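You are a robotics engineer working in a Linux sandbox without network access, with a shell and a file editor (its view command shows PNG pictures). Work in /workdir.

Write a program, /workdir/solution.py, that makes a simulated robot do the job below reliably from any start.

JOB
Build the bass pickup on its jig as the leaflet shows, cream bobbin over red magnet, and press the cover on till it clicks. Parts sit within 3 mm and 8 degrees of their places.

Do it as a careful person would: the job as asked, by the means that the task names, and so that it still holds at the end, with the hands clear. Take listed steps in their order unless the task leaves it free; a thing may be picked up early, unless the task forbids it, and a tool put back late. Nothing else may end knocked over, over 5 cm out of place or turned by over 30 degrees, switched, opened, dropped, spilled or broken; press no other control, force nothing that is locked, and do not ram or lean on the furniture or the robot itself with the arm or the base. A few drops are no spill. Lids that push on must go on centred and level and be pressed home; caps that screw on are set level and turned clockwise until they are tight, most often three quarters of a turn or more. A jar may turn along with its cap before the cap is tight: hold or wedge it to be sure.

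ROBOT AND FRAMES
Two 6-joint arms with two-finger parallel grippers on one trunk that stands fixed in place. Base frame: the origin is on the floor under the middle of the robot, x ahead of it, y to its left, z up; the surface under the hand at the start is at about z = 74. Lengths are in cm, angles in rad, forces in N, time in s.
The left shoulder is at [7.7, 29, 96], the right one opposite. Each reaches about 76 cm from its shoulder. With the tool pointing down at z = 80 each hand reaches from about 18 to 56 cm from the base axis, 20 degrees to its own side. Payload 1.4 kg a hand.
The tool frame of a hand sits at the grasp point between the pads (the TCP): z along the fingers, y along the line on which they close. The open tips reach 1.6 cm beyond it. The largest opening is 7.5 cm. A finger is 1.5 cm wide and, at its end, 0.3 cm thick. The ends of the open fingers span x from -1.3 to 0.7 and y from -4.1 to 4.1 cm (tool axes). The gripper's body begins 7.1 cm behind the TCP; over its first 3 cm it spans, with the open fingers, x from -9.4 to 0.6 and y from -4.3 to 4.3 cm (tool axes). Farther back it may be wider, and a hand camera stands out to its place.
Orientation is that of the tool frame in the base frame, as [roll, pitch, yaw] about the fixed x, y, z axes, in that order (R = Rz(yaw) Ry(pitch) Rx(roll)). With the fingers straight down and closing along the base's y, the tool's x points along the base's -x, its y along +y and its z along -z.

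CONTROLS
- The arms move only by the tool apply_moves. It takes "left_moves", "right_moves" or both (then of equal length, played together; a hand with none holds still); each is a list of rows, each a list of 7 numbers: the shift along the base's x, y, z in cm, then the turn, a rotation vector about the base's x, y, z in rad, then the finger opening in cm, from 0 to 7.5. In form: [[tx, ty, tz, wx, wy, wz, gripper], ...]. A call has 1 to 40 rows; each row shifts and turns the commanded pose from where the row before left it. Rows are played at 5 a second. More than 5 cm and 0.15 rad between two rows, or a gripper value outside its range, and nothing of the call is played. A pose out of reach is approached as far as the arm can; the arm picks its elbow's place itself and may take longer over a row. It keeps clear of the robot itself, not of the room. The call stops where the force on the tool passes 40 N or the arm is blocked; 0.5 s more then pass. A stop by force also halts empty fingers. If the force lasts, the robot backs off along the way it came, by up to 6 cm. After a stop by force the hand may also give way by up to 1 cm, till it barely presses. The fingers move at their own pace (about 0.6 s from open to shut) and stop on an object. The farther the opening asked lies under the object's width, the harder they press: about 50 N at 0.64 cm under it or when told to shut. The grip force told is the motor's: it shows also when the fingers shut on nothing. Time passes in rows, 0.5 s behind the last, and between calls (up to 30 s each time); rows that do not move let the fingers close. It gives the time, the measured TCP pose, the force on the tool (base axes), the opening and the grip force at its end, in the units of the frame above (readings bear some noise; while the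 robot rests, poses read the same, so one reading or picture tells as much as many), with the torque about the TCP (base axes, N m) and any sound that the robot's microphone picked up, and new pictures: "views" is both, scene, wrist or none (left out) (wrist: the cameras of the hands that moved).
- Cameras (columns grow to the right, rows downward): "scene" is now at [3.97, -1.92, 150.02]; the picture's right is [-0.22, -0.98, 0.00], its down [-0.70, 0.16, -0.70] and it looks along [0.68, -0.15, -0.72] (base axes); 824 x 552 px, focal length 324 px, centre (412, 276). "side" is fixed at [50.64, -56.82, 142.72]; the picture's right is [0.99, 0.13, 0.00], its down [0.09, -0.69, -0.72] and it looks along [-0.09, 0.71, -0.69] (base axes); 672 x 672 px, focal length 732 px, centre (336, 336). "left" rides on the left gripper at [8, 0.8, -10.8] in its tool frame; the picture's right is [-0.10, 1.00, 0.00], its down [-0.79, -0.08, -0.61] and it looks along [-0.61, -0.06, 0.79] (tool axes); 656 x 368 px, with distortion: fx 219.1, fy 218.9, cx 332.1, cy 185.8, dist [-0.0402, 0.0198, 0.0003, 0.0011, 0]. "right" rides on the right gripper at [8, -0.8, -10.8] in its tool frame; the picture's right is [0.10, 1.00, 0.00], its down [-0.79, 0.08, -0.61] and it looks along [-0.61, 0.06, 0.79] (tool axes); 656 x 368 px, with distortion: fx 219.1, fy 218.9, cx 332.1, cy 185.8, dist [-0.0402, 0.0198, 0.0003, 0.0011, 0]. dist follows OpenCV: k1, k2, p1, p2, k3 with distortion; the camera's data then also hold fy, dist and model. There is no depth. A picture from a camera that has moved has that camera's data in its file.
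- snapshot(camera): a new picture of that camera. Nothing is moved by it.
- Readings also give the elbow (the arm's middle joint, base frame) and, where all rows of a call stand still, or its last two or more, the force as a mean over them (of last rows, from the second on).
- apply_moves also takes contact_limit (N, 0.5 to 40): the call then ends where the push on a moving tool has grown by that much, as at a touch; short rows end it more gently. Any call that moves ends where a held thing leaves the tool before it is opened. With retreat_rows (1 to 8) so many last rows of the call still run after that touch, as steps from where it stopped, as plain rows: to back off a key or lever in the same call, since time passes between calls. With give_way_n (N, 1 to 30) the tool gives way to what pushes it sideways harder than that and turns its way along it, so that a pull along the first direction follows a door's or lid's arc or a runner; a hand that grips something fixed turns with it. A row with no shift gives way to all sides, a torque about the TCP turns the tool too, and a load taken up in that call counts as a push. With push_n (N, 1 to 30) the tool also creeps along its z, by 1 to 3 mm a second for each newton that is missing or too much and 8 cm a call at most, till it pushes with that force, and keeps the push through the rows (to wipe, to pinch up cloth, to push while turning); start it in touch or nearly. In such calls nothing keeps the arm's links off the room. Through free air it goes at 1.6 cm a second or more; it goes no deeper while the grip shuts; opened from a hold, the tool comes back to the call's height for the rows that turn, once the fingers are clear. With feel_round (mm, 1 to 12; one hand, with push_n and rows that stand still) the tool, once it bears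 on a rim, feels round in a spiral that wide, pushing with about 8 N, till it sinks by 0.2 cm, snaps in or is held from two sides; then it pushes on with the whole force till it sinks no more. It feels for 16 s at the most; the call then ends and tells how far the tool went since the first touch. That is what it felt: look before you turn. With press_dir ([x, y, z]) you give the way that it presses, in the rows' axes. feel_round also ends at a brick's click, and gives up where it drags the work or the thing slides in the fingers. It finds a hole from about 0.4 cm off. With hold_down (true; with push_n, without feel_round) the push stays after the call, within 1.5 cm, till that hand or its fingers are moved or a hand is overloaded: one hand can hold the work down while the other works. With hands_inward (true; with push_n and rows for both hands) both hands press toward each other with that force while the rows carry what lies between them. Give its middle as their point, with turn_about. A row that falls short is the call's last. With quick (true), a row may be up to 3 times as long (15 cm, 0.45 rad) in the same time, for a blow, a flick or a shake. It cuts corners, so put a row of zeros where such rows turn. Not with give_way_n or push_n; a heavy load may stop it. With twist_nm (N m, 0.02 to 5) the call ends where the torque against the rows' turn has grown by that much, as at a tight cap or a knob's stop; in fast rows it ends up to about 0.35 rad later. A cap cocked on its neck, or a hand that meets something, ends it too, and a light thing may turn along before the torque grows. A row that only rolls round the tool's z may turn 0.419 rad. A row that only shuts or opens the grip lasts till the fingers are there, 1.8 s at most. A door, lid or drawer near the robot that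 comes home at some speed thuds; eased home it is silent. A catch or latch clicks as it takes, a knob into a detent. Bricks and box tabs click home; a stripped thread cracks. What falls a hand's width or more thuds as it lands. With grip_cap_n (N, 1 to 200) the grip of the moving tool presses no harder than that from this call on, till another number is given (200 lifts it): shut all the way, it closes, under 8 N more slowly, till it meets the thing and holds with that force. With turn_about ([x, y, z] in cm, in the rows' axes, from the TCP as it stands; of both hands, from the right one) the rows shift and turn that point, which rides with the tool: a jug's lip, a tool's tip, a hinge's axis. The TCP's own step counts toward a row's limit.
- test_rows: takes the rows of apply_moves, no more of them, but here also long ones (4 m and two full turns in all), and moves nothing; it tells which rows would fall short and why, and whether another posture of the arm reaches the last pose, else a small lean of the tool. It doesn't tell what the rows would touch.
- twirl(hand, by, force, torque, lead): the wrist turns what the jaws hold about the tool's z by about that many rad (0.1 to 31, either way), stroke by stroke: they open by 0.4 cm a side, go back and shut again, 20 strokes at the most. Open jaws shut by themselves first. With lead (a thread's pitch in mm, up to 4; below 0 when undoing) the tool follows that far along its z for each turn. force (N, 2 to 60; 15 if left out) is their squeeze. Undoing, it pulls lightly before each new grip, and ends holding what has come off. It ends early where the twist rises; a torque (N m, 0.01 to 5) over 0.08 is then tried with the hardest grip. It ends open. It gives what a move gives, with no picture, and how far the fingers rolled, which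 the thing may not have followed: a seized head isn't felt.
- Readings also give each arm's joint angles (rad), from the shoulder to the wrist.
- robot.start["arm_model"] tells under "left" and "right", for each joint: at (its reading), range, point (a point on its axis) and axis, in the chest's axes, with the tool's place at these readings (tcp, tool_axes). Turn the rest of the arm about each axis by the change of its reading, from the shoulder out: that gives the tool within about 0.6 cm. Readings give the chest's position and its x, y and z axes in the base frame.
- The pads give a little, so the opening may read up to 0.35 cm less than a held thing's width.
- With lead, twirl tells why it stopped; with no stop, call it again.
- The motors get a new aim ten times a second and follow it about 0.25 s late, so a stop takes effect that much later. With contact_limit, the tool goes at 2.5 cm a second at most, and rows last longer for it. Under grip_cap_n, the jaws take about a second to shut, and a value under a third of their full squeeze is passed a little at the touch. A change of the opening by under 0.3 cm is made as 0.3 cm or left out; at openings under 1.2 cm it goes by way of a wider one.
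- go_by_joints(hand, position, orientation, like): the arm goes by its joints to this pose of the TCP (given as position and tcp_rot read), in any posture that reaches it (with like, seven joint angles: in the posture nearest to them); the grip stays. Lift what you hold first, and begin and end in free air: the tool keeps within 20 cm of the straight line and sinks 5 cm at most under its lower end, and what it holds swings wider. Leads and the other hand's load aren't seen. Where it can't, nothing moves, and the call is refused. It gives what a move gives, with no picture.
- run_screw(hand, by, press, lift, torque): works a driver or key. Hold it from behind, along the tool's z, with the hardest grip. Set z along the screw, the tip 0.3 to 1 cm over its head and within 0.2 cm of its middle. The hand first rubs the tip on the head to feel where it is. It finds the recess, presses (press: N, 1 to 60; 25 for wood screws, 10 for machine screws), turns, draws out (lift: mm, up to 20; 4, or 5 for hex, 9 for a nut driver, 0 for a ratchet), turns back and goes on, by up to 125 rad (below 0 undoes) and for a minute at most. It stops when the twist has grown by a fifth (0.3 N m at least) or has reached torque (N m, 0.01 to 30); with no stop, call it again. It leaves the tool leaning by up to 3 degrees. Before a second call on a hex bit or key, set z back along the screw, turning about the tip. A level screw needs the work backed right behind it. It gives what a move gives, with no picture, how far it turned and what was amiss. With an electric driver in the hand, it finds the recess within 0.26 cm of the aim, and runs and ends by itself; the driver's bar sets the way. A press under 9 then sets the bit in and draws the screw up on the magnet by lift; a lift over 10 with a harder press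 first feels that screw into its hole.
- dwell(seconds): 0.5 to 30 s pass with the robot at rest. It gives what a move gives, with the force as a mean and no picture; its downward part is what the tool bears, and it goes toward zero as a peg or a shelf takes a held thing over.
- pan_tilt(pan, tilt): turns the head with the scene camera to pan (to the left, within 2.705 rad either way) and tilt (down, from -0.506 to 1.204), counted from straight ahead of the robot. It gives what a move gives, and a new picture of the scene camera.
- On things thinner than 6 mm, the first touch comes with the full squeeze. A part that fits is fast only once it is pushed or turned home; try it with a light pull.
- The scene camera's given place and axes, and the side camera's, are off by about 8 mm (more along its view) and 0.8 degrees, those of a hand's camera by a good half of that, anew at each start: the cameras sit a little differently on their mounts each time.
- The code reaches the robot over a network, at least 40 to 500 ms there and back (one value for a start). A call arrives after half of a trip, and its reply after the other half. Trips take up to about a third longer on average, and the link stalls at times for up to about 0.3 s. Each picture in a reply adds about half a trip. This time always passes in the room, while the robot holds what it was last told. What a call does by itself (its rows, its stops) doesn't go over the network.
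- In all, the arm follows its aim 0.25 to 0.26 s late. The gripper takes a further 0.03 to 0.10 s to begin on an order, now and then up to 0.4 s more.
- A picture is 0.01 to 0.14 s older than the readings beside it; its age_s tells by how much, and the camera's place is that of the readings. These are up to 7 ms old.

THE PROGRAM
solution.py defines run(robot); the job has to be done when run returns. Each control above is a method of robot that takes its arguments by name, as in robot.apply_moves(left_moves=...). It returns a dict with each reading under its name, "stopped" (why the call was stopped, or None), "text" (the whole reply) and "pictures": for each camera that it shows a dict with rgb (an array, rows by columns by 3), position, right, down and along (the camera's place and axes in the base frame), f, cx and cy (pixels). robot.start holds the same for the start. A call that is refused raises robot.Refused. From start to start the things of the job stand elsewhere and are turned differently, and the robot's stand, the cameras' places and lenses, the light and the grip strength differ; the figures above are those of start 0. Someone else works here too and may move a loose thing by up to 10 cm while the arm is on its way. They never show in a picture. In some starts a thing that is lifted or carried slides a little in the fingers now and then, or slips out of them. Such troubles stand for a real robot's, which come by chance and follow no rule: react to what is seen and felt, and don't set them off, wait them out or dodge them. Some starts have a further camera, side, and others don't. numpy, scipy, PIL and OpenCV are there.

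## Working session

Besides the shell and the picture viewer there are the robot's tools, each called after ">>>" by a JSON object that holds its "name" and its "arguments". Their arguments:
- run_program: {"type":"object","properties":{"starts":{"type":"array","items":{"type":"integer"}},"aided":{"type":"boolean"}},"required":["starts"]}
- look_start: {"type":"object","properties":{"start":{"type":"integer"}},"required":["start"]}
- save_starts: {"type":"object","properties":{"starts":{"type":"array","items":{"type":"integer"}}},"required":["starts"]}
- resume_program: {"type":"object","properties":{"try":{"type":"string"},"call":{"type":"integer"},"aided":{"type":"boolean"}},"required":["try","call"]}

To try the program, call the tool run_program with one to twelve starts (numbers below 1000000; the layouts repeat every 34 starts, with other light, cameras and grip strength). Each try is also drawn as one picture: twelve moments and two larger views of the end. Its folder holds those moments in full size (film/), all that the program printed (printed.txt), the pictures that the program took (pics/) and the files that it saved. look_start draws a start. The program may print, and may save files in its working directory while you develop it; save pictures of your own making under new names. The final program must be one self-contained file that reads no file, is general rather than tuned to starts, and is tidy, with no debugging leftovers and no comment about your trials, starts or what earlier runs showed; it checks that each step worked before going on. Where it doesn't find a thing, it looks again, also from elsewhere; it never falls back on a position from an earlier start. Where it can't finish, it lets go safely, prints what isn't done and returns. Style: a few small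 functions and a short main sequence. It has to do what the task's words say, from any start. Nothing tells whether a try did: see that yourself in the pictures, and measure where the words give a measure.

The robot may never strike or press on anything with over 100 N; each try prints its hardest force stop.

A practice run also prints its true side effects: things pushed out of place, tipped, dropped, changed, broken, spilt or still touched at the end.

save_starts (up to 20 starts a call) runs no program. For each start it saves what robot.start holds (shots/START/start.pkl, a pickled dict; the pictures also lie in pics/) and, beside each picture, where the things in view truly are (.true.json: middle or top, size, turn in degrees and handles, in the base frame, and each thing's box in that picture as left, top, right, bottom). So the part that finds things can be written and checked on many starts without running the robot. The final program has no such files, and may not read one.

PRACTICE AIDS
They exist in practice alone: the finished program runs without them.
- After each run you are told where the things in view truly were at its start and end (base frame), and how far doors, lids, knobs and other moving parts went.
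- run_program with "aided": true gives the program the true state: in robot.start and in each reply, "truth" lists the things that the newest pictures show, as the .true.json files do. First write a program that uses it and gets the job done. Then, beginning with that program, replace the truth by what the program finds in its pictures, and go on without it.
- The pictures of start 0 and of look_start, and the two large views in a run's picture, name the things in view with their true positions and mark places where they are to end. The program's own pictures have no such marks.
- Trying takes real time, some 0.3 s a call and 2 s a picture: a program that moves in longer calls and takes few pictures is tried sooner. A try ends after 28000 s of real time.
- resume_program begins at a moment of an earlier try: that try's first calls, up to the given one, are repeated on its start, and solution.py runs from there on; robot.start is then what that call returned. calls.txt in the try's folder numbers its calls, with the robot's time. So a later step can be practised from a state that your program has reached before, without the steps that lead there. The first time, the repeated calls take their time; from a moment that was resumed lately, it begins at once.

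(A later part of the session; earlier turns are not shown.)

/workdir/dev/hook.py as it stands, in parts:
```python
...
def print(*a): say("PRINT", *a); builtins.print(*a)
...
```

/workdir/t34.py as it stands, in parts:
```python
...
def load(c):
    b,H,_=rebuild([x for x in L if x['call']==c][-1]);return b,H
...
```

View /workdir/m0.png

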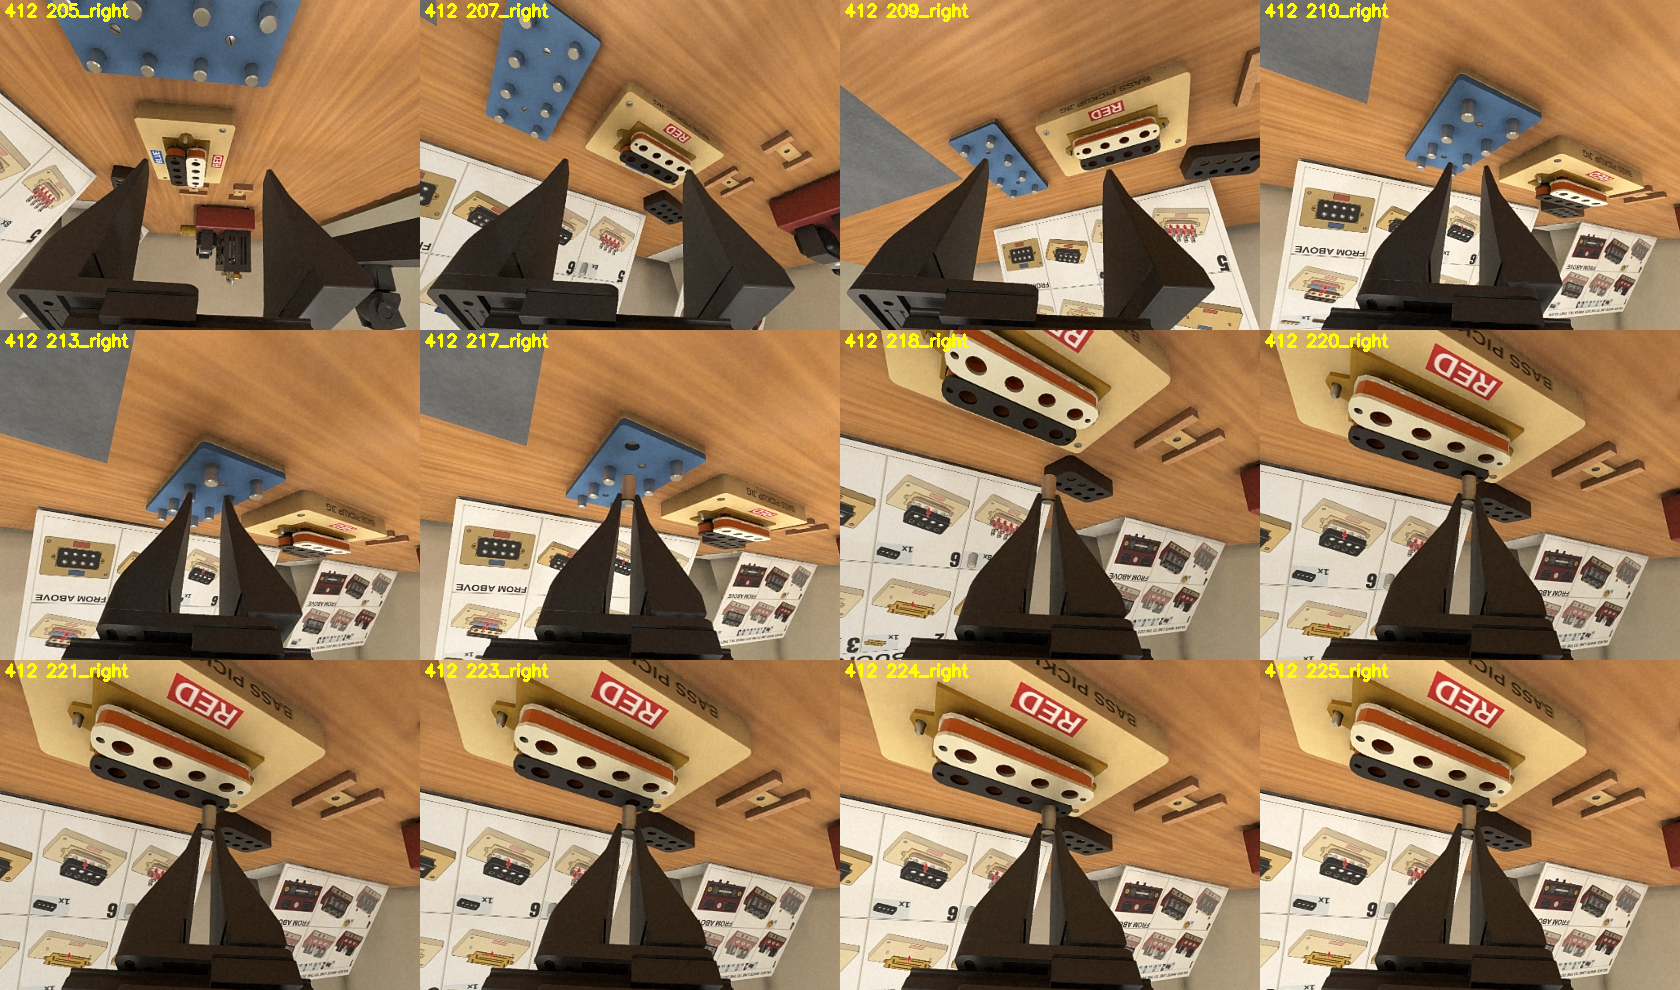

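View /workdir/m1.png

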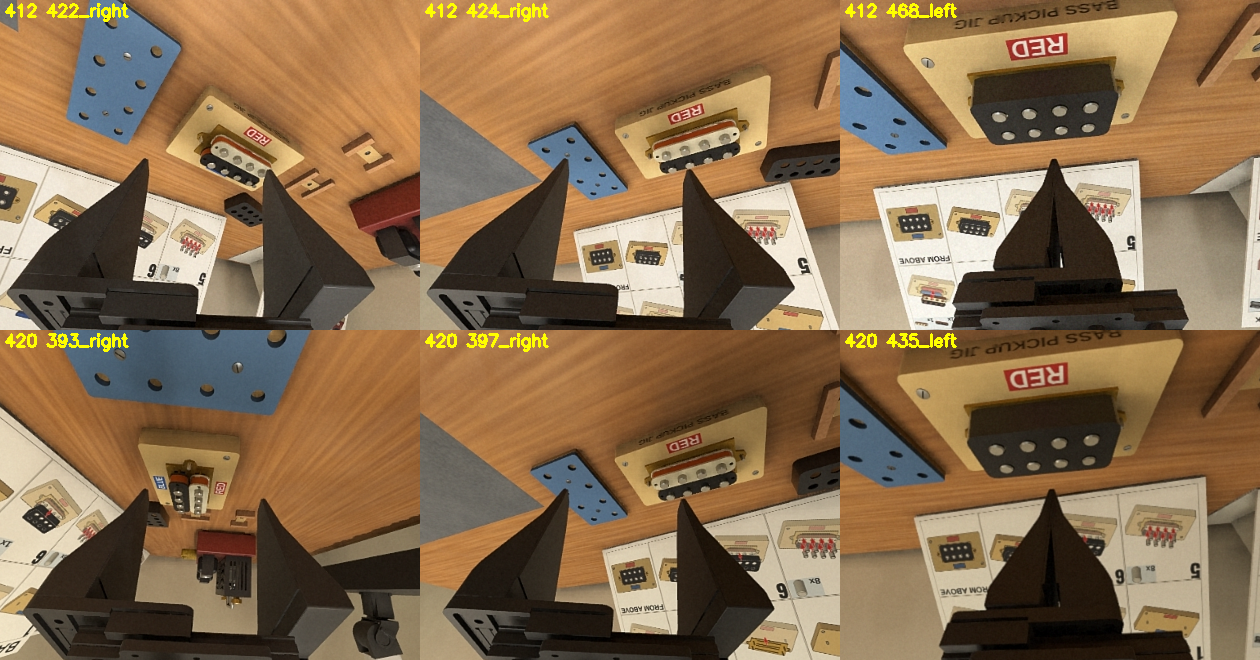

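```bash
cd /workdir && python3 - <<'E'
import cv2, numpy as np, json
r='050_start412'
ims=[]
for n in '223 224 225 226 230 232 235 237'.split():
    im=cv2.imread(f'runs/{r}/pics/{n}_right.png'); im=cv2.resize(im[40:220,240:420],None,fx=2,fy=2,interpolation=cv2.INTER_CUBIC)
    j=json.load(open(f'runs/{r}/pics/{n}_right.json')); print(n, np.round(j['position'],2), {k:j[k] for k in j if 'time' in k or 'age' in k})
    cv2.putText(im,n,(4,16),0,0.55,(0,255,255),2); ims.append(im)
cv2.imwrite('m0.png',np.vstack([np.hstack(ims[i:i+4]) for i in (0,4)]))
E
```

```text
223 [43.84 -4.92 85.74] {'age_s': 0.03}
224 [43.8 -5.1 85.4] {'age_s': 0.031}
225 [43.82 -4.91 85.8 ] {'age_s': 0.043}
226 [43.88 -4.91 84.43] {'age_s': 0.044}
230 [44.17 -4.77 87.1 ] {'age_s': 0.034}
232 [ 53.39 -25.54  87.59] {'age_s': 0.053}
235 [ 39.86 -15.66  96.22] {'age_s': 0.025}
237 [36.06 -0.79 94.86] {'age_s': 0.02}
```

View /workdir/m0.png

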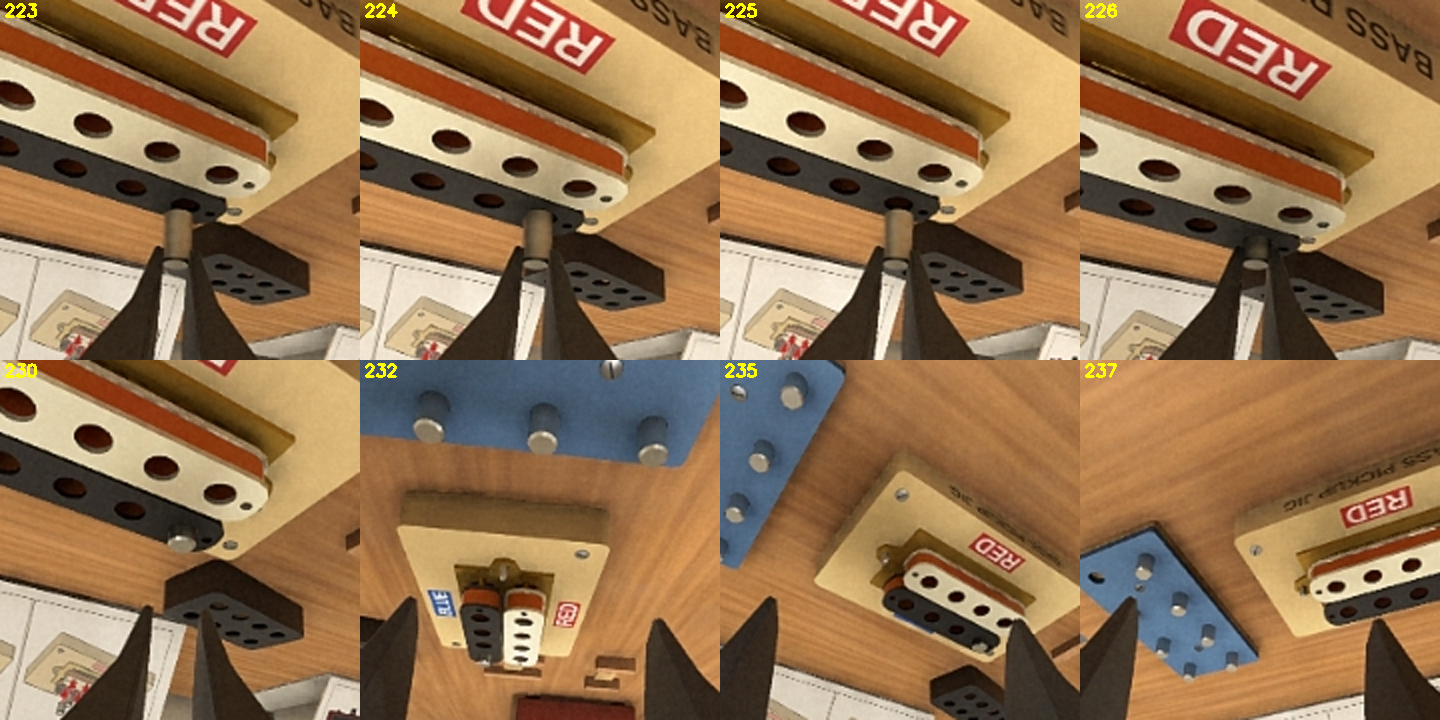

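```bash
cd /workdir && grep -l "passed its limit" runs/*/printed.txt | tr '\n' ' '; echo; grep -h "passed its limit" runs/0[3-5]*/printed.txt | cut -c1-110; python3 - <<'E'
L=[l.split() for l in open('runs/050_start412/calls.txt')]
t=[float(l[1]) for l in L]
print(' '.join(f"{l[0]}:{b-a:.1f}{'J' if 'go_' in l[3] else ''}" for l,a,b in zip(L[1:],t,t[1:]) if 160<int(l[0])<400))
E
```

```text
runs/014_start5/printed.txt runs/015_start5/printed.txt runs/015_start8/printed.txt runs/018_start5/printed.txt runs/023_start44/printed.txt runs/023_start47/printed.txt runs/050_start412/printed.txt 
pole: stopped in row 2 (right hand): the force on the tool passed its limit at 40 N (the readings are from aft
161:1.7 162:3.9 163:0.9 164:5.5 165:0.9J 166:4.6 167:0.9 168:3.7 169:0.9 170:3.8 171:0.9 172:4.2 173:3.3 174:0.9 175:3.4 176:3.1 177:1.7 178:2.1 179:3.7 180:3.4 181:3.1 182:3.5 183:3.3 184:3.3 185:3.5 186:2.7 187:1.5 188:1.1 189:2.1 190:0.9 191:4.4 192:0.9 193:3.7 194:0.9 195:3.8 196:0.9 197:5.0 198:3.3 199:0.9 200:3.3 201:3.2 202:3.1 203:3.1 204:1.2 205:2.1 206:0.9J 207:3.6 208:0.9 209:3.8 210:0.9 211:3.8 212:0.9 213:4.9 214:3.4 215:0.9 216:3.3 217:3.2 218:3.1 219:1.7 220:2.1 221:3.6 222:3.3 223:3.1 224:3.4 225:2.7 226:1.5 227:1.3 228:2.1 229:0.9 230:4.4 231:0.9 232:3.7 233:1.0 234:3.7 235:0.9 236:5.1 237:3.3 238:1.0 239:3.3 240:1.7 241:2.1 242:3.5 243:3.4 244:3.1 245:3.3 246:3.3 247:3.6 248:3.3 249:2.7 250:3.5 251:3.5 252:2.7 253:1.7 254:1.6 255:2.1 256:0.9 257:4.3 258:1.0 259:3.7 260:0.9 261:3.8 262:0.9 263:4.9 264:3.4 265:0.9 266:3.3 267:1.7 268:2.1 269:3.1 270:3.4 271:3.1 272:3.3 273:2.7 274:1.5 275:1.4 276:2.1 277:0.9 278:4.2 279:0.9 280:3.8 281:0.9 282:3.8 283:0.9 284:5.3 285:3.3 286:0.9 287:3.3 288:3.1 289:1.7 290:2.2 291:3.7 292:3.3 293:3.1 294:3.3 295:3.6 296:3.3 297:2.8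 298:1.5 299:1.3 300:2.1 301:0.9 302:4.3 303:1.0 304:3.7 305:0.9 306:3.8 307:0.9 308:5.0 309:3.3 310:1.0 311:3.3 312:1.7 313:2.1 314:3.4 315:3.3 316:3.1 317:3.4 318:3.3 319:3.4 320:2.7 321:1.5 322:1.1 323:2.1 324:1.0 325:4.3 326:0.9 327:3.8 328:0.9 329:3.8 330:0.9 331:5.2 332:3.3 333:1.0 334:3.3 335:1.7 336:2.1 337:3.6 338:3.4 339:3.1 340:2.7 341:1.5 342:1.3 343:2.2 344:0.9 345:4.4 346:0.9 347:3.8 348:0.9 349:3.7 350:1.0 351:5.2 352:3.3 353:0.9 354:3.4 355:3.1 356:1.7 357:2.1 358:3.4 359:3.3 360:3.1 361:3.4 362:2.7 363:1.5 364:1.4 365:2.1 366:0.9 367:4.6 368:0.9 369:3.8 370:0.9 371:3.8 372:0.9 373:6.7 374:0.9J 375:4.7 376:0.9 377:3.8 378:3.3 379:0.9 380:3.4 381:1.7 382:2.1 383:3.6 384:3.4 385:3.1 386:3.4 387:3.1 388:3.5 389:3.0 390:1.5 391:1.3 392:2.1 393:3.9 394:0.9 395:3.7 396:3.3 397:3.1 398:3.3 399:3.4
```

```bash
cd /workdir && python3 - <<'E'
import cv2, numpy as np, json
r='050_start412'
ims=[]
for n in '238 240 250 252 255 257 263 264'.split():
    im=cv2.imread(f'runs/{r}/pics/{n}_right.png'); im=cv2.resize(im[20:220,230:430],None,fx=2,fy=2,interpolation=cv2.INTER_CUBIC)
    j=json.load(open(f'runs/{r}/pics/{n}_right.json')); print(n, np.round(j['position'],2))
    cv2.putText(im,n,(4,16),0,0.55,(0,255,255),2); ims.append(im)
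cv2.imwrite('m0.png',np.vstack([np.hstack(ims[i:i+4]) for i in (0,4)]))
E
```

```text
238 [ 38.01 -20.26  85.54]
240 [ 37.91 -20.52  83.24]
250 [ 53.15 -25.67  88.64]
252 [ 39.89 -15.69  96.11]
255 [ 38.02 -20.29  85.43]
257 [ 37.88 -20.62  83.17]
263 [ 38.13 -20.59  84.34]
264 [44.21 -6.83 88.51]
```

View /workdir/m0.png

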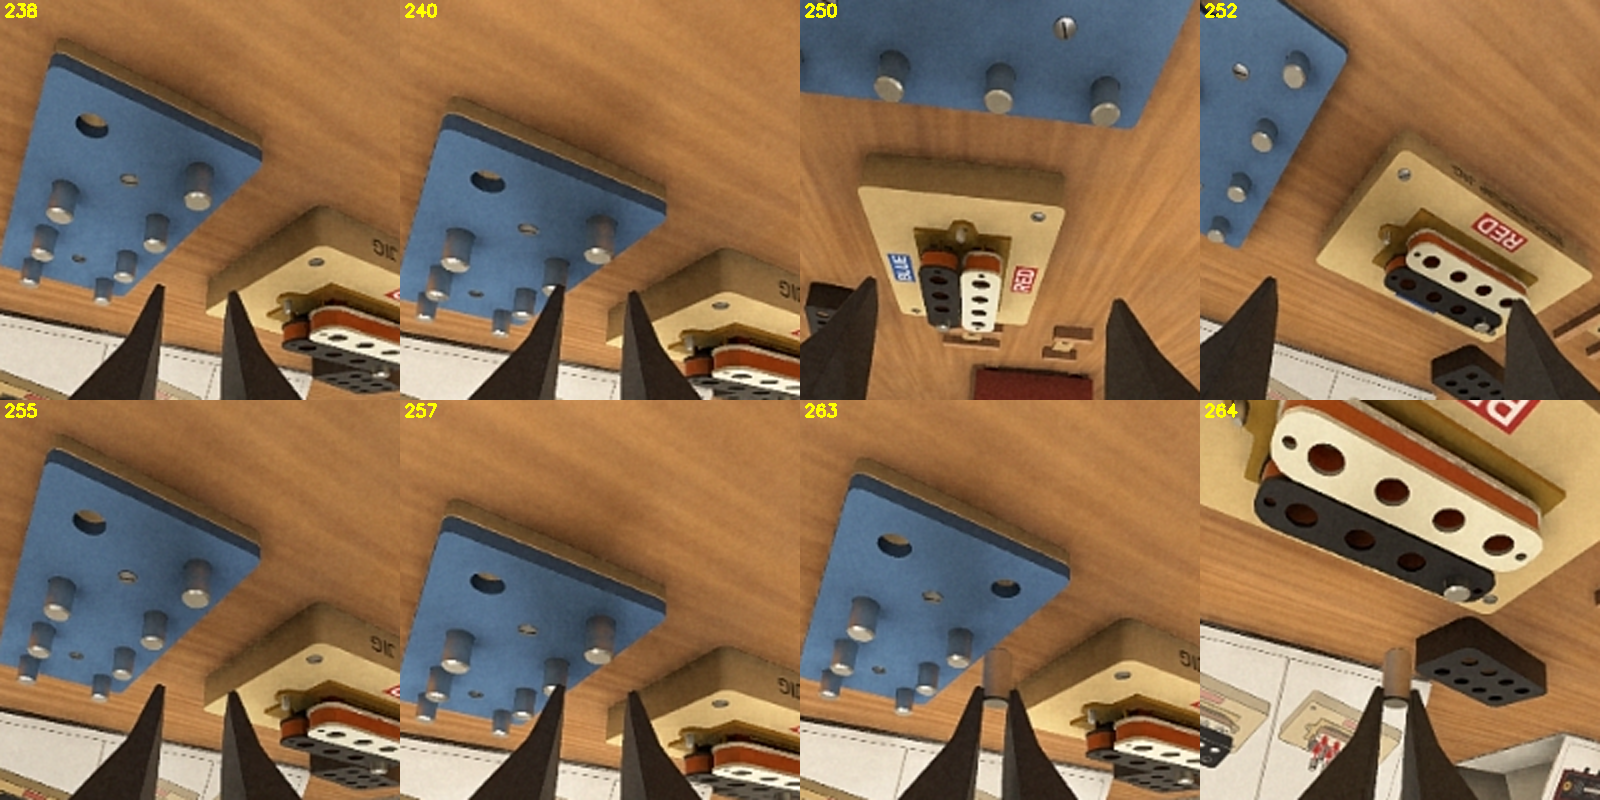

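```bash
cd /workdir && cat > solution.py <<'E'
def run(robot):
    print(robot.start["text"][:1200])
    robot.snapshot(camera="right")
    robot.snapshot(camera="side")
E
echo ok
```

```text
ok
```

>>> {"name": "resume_program", "arguments": {"try": "050_start412", "call": 203}}

```text
start 412: the program ran to its end; ended at 570 s after 2 calls; force stops 0; side effects: none; picture: runs/051_start412/film.png
truly, at the start (base frame, cm): brass base plate middle [44.0, 14.2, 76.0], turned -90.0 degrees; red bar magnet middle [49.5, 14.2, 74.3], turned -89.0 degrees; cream bobbin middle [42.9, -0.8, 74.6], turned -109.0 degrees; blue bar magnet middle [57.3, 14.1, 74.3], turned -89.0 degrees; black bobbin middle [40.7, -15.3, 74.6], turned -54.0 degrees; pole piece middle [48.6, -14.1, 75.5], turned -90.0 degrees; pole piece middle [48.6, -17.9, 75.5], turned -90.0 degrees; pole piece middle [52.2, -14.1, 75.5], turned -90.0 degrees; pole piece middle [52.2, -17.9, 75.5], turned -90.0 degrees; pole piece middle [55.8, -14.1, 75.5], turned -90.0 degrees; pole piece middle [55.8, -17.9, 75.5], turned -90.0 degrees; pole piece middle [59.4, -14.1, 75.5], turned -90.0 degrees; pole piece middle [59.4, -17.9, 75.5], turned -90.0 degrees; bass pickup cover middle [64.5, 11.4, 75.0], turned -104.0 degrees; thumb nut middle [42.1, 48.1, 89.7], turned -90.0 degrees; valve cage middle [42.1, 38.0, 86.0], turned -90.0 degrees
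truly, at the end (base frame, cm): brass base plate middle [53.5, -1.0, 76.8], turned -90.0 degrees; red bar magnet middle [52.4, -1.1, 76.5], turned 90.0 degrees; cream bobbin middle [52.3, -1.0, 77.4], turned -90.0 degrees; blue bar magnet middle [54.6, -0.9, 76.5], turned -90.0 degrees; black bobbin middle [54.6, -1.0, 77.4], turned -90.0 degrees; pole piece middle [48.6, -14.1, 75.5], turned -90.0 degrees; pole piece middle [54.6, 1.9, 77.7], turned -90.0 degrees; pole piece middle [52.2, -14.1, 75.5], turned -90.0 degrees; pole piece middle [52.2, -17.9, 75.5], turned -90.0 degrees; pole piece middle [55.8, -14.1, 75.5], turned -90.0 degrees; pole piece middle [55.8, -17.9, 75.5], turned -90.0 degrees; pole piece middle [59.4, -14.1, 75.5], turned -90.0 degrees; pole piece middle [59.4, -17.9, 75.5], turned -90.0 degrees; bass pickup cover middle [64.5, 11.4, 75.0], turned -104.0 degrees; thumb nut middle [42.1, 27.9, 89.7], turned -90.0 degrees; valve cage middle [42.1, 38.0, 86.0], turned -90.0 degrees
truly, parts that move: amplifier tone knob turns from -135 (shut) to 135 (open) degrees: -135 at the start, -135 to -135 on the way, -135 at the end
time: 569.6
left_position: [26.05, 34.07, 102.34]
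left_tcp_rot: [3.126, 0.159, -3.126]
left_wrist_force: [0.1, 0.4, -0.6]
left_torque: [0.01, 0.01, 0.01]
left_opening: 7.5
left_grasp_force: 0.0
left_joint angles: [-0.175, -0.222, 0.0, 1.833, 1.372, 1.56, -0.157]
left_elbow: [2.2, 29.27, 121.83]
right_position: [48.44, -14.98, 76.52]
right_tcp_rot: [3.133, 0.52, -2.724]
right_wrist_force: [0.0, 0.4, 0.9]
right_torque: [-0.02, 0.04, -0.06]
right_opening: 1.98
right_grasp_force: 0.0
right_joint angles: [0.328, 0.672, 0.0, 1.885, 0.068, 1.518, -0.077]
right_elbow: [23.41, -24.11, 116.69]
right joints allow a turn about the tool's z of: [2.094, -1.92]
chest position: [-0.02, -0.0, 96.0]
chest axes: [[1.0, 0.0, 0.0], [0.0, 1.0, 0.0], [0.0, 0.0, 1.0]]
head pan, tilt: [0.0, 1.0]
```

```bash
cd /workdir && cp /tmp/solution_049.py solution.py && cmp solution.py runs/050_start412/solution.py && echo restored; ls -d runs/05*| tail -2; ls runs/051*/pics | tail
```

```text
restored
runs/050_start422
runs/051_start412
246_right.json
246_right.png
247_side.json
247_side.png
```

```bash
cd /workdir && cat > solution.py <<'E'
def run(robot):
    print("\n".join(l for l in robot.start["text"].split("\n") if not l.startswith(("left", "chest")))[:900])
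    robot.snapshot(camera="right")
E
echo ok
```

```text
ok
```

>>> {"name": "resume_program", "arguments": {"try": "050_start412", "call": 204}}

```text
start 412: the program ran to its end; ended at 571 s after 1 calls; force stops 1, the hardest at 40 N; side effects: none; picture: runs/052_start412/film.png
truly, at the start (base frame, cm): brass base plate middle [44.0, 14.2, 76.0], turned -90.0 degrees; red bar magnet middle [49.5, 14.2, 74.3], turned -89.0 degrees; cream bobbin middle [42.9, -0.8, 74.6], turned -109.0 degrees; blue bar magnet middle [57.3, 14.1, 74.3], turned -89.0 degrees; black bobbin middle [40.7, -15.3, 74.6], turned -54.0 degrees; pole piece middle [48.6, -14.1, 75.5], turned -90.0 degrees; pole piece middle [48.6, -17.9, 75.5], turned -90.0 degrees; pole piece middle [52.2, -14.1, 75.5], turned -90.0 degrees; pole piece middle [52.2, -17.9, 75.5], turned -90.0 degrees; pole piece middle [55.8, -14.1, 75.5], turned -90.0 degrees; pole piece middle [55.8, -17.9, 75.5], turned -90.0 degrees; pole piece middle [59.4, -14.1, 75.5], turned -90.0 degrees; pole piece middle [59.4, -17.9, 75.5], turned -90.0 degrees; bass pickup cover middle [64.5, 11.4, 75.0], turned -104.0 degrees; thumb nut middle [42.1, 48.1, 89.7], turned -90.0 degrees; valve cage middle [42.1, 38.0, 86.0], turned -90.0 degrees
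truly, at the end (base frame, cm): brass base plate middle [53.5, -1.0, 76.8], turned -90.0 degrees; red bar magnet middle [52.4, -1.1, 76.5], turned 90.0 degrees; cream bobbin middle [52.3, -1.0, 77.4], turned -90.0 degrees; blue bar magnet middle [54.6, -0.9, 76.5], turned -90.0 degrees; black bobbin middle [54.6, -1.0, 77.4], turned -90.0 degrees; pole piece middle [48.6, -14.1, 75.5], turned -110.0 degrees; pole piece middle [54.6, 1.9, 77.7], turned -90.0 degrees; pole piece middle [52.2, -14.1, 75.5], turned -90.0 degrees; pole piece middle [52.2, -17.9, 75.5], turned -90.0 degrees; pole piece middle [55.8, -14.1, 75.5], turned -90.0 degrees; pole piece middle [55.8, -17.9, 75.5], turned -90.0 degrees; pole piece middle [59.4, -14.1, 75.5], turned -90.0 degrees; pole piece middle [59.4, -17.9, 75.5], turned -90.0 degrees; bass pickup cover middle [64.5, 11.4, 75.0], turned -104.0 degrees; thumb nut middle [42.1, 27.9, 89.7], turned -90.0 degrees; valve cage middle [42.1, 38.0, 86.0], turned -90.0 degrees
time: 570.8
right_position: [48.5, -14.96, 77.15]
right_tcp_rot: [3.135, 0.525, -2.721]
right_wrist_force: [-0.2, 0.3, -0.4]
right_mean force: [-0.91, 0.2, 1.74]
right_torque: [-0.03, 0.01, -0.01]
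right_opening: 0.0
right_grasp_force: 45.7
right_joint angles: [0.328, 0.653, 0.0, 1.887, 0.079, 1.518, -0.08]
right_elbow: [23.09, -24.2, 117.01]
right joints allow a turn about the tool's z of: [2.094, -1.92]
head pan, tilt: [0.0, 1.0]
stops so far: 1, the hardest at 40 N
stopped in row 2 (right hand): the force on the tool passed its limit at 40 N (the readings are from after the stop); the commanded pose is now the measured one
```

```bash
cd /workdir && cp /tmp/solution_049.py solution.py && cmp solution.py runs/050_start412/solution.py && echo restored; python3 - <<'E'
import cv2, numpy as np, glob
a=cv2.imread('runs/051_start412/pics/246_right.png'); b=cv2.imread(sorted(glob.glob('runs/052_start412/pics/*_right.png'))[-1])
cv2.imwrite('m0.png',np.hstack([cv2.resize(i[90:210,260:400],None,fx=4,fy=4,interpolation=cv2.INTER_CUBIC) for i in (a,b)]))
E
```

```text
restored
```

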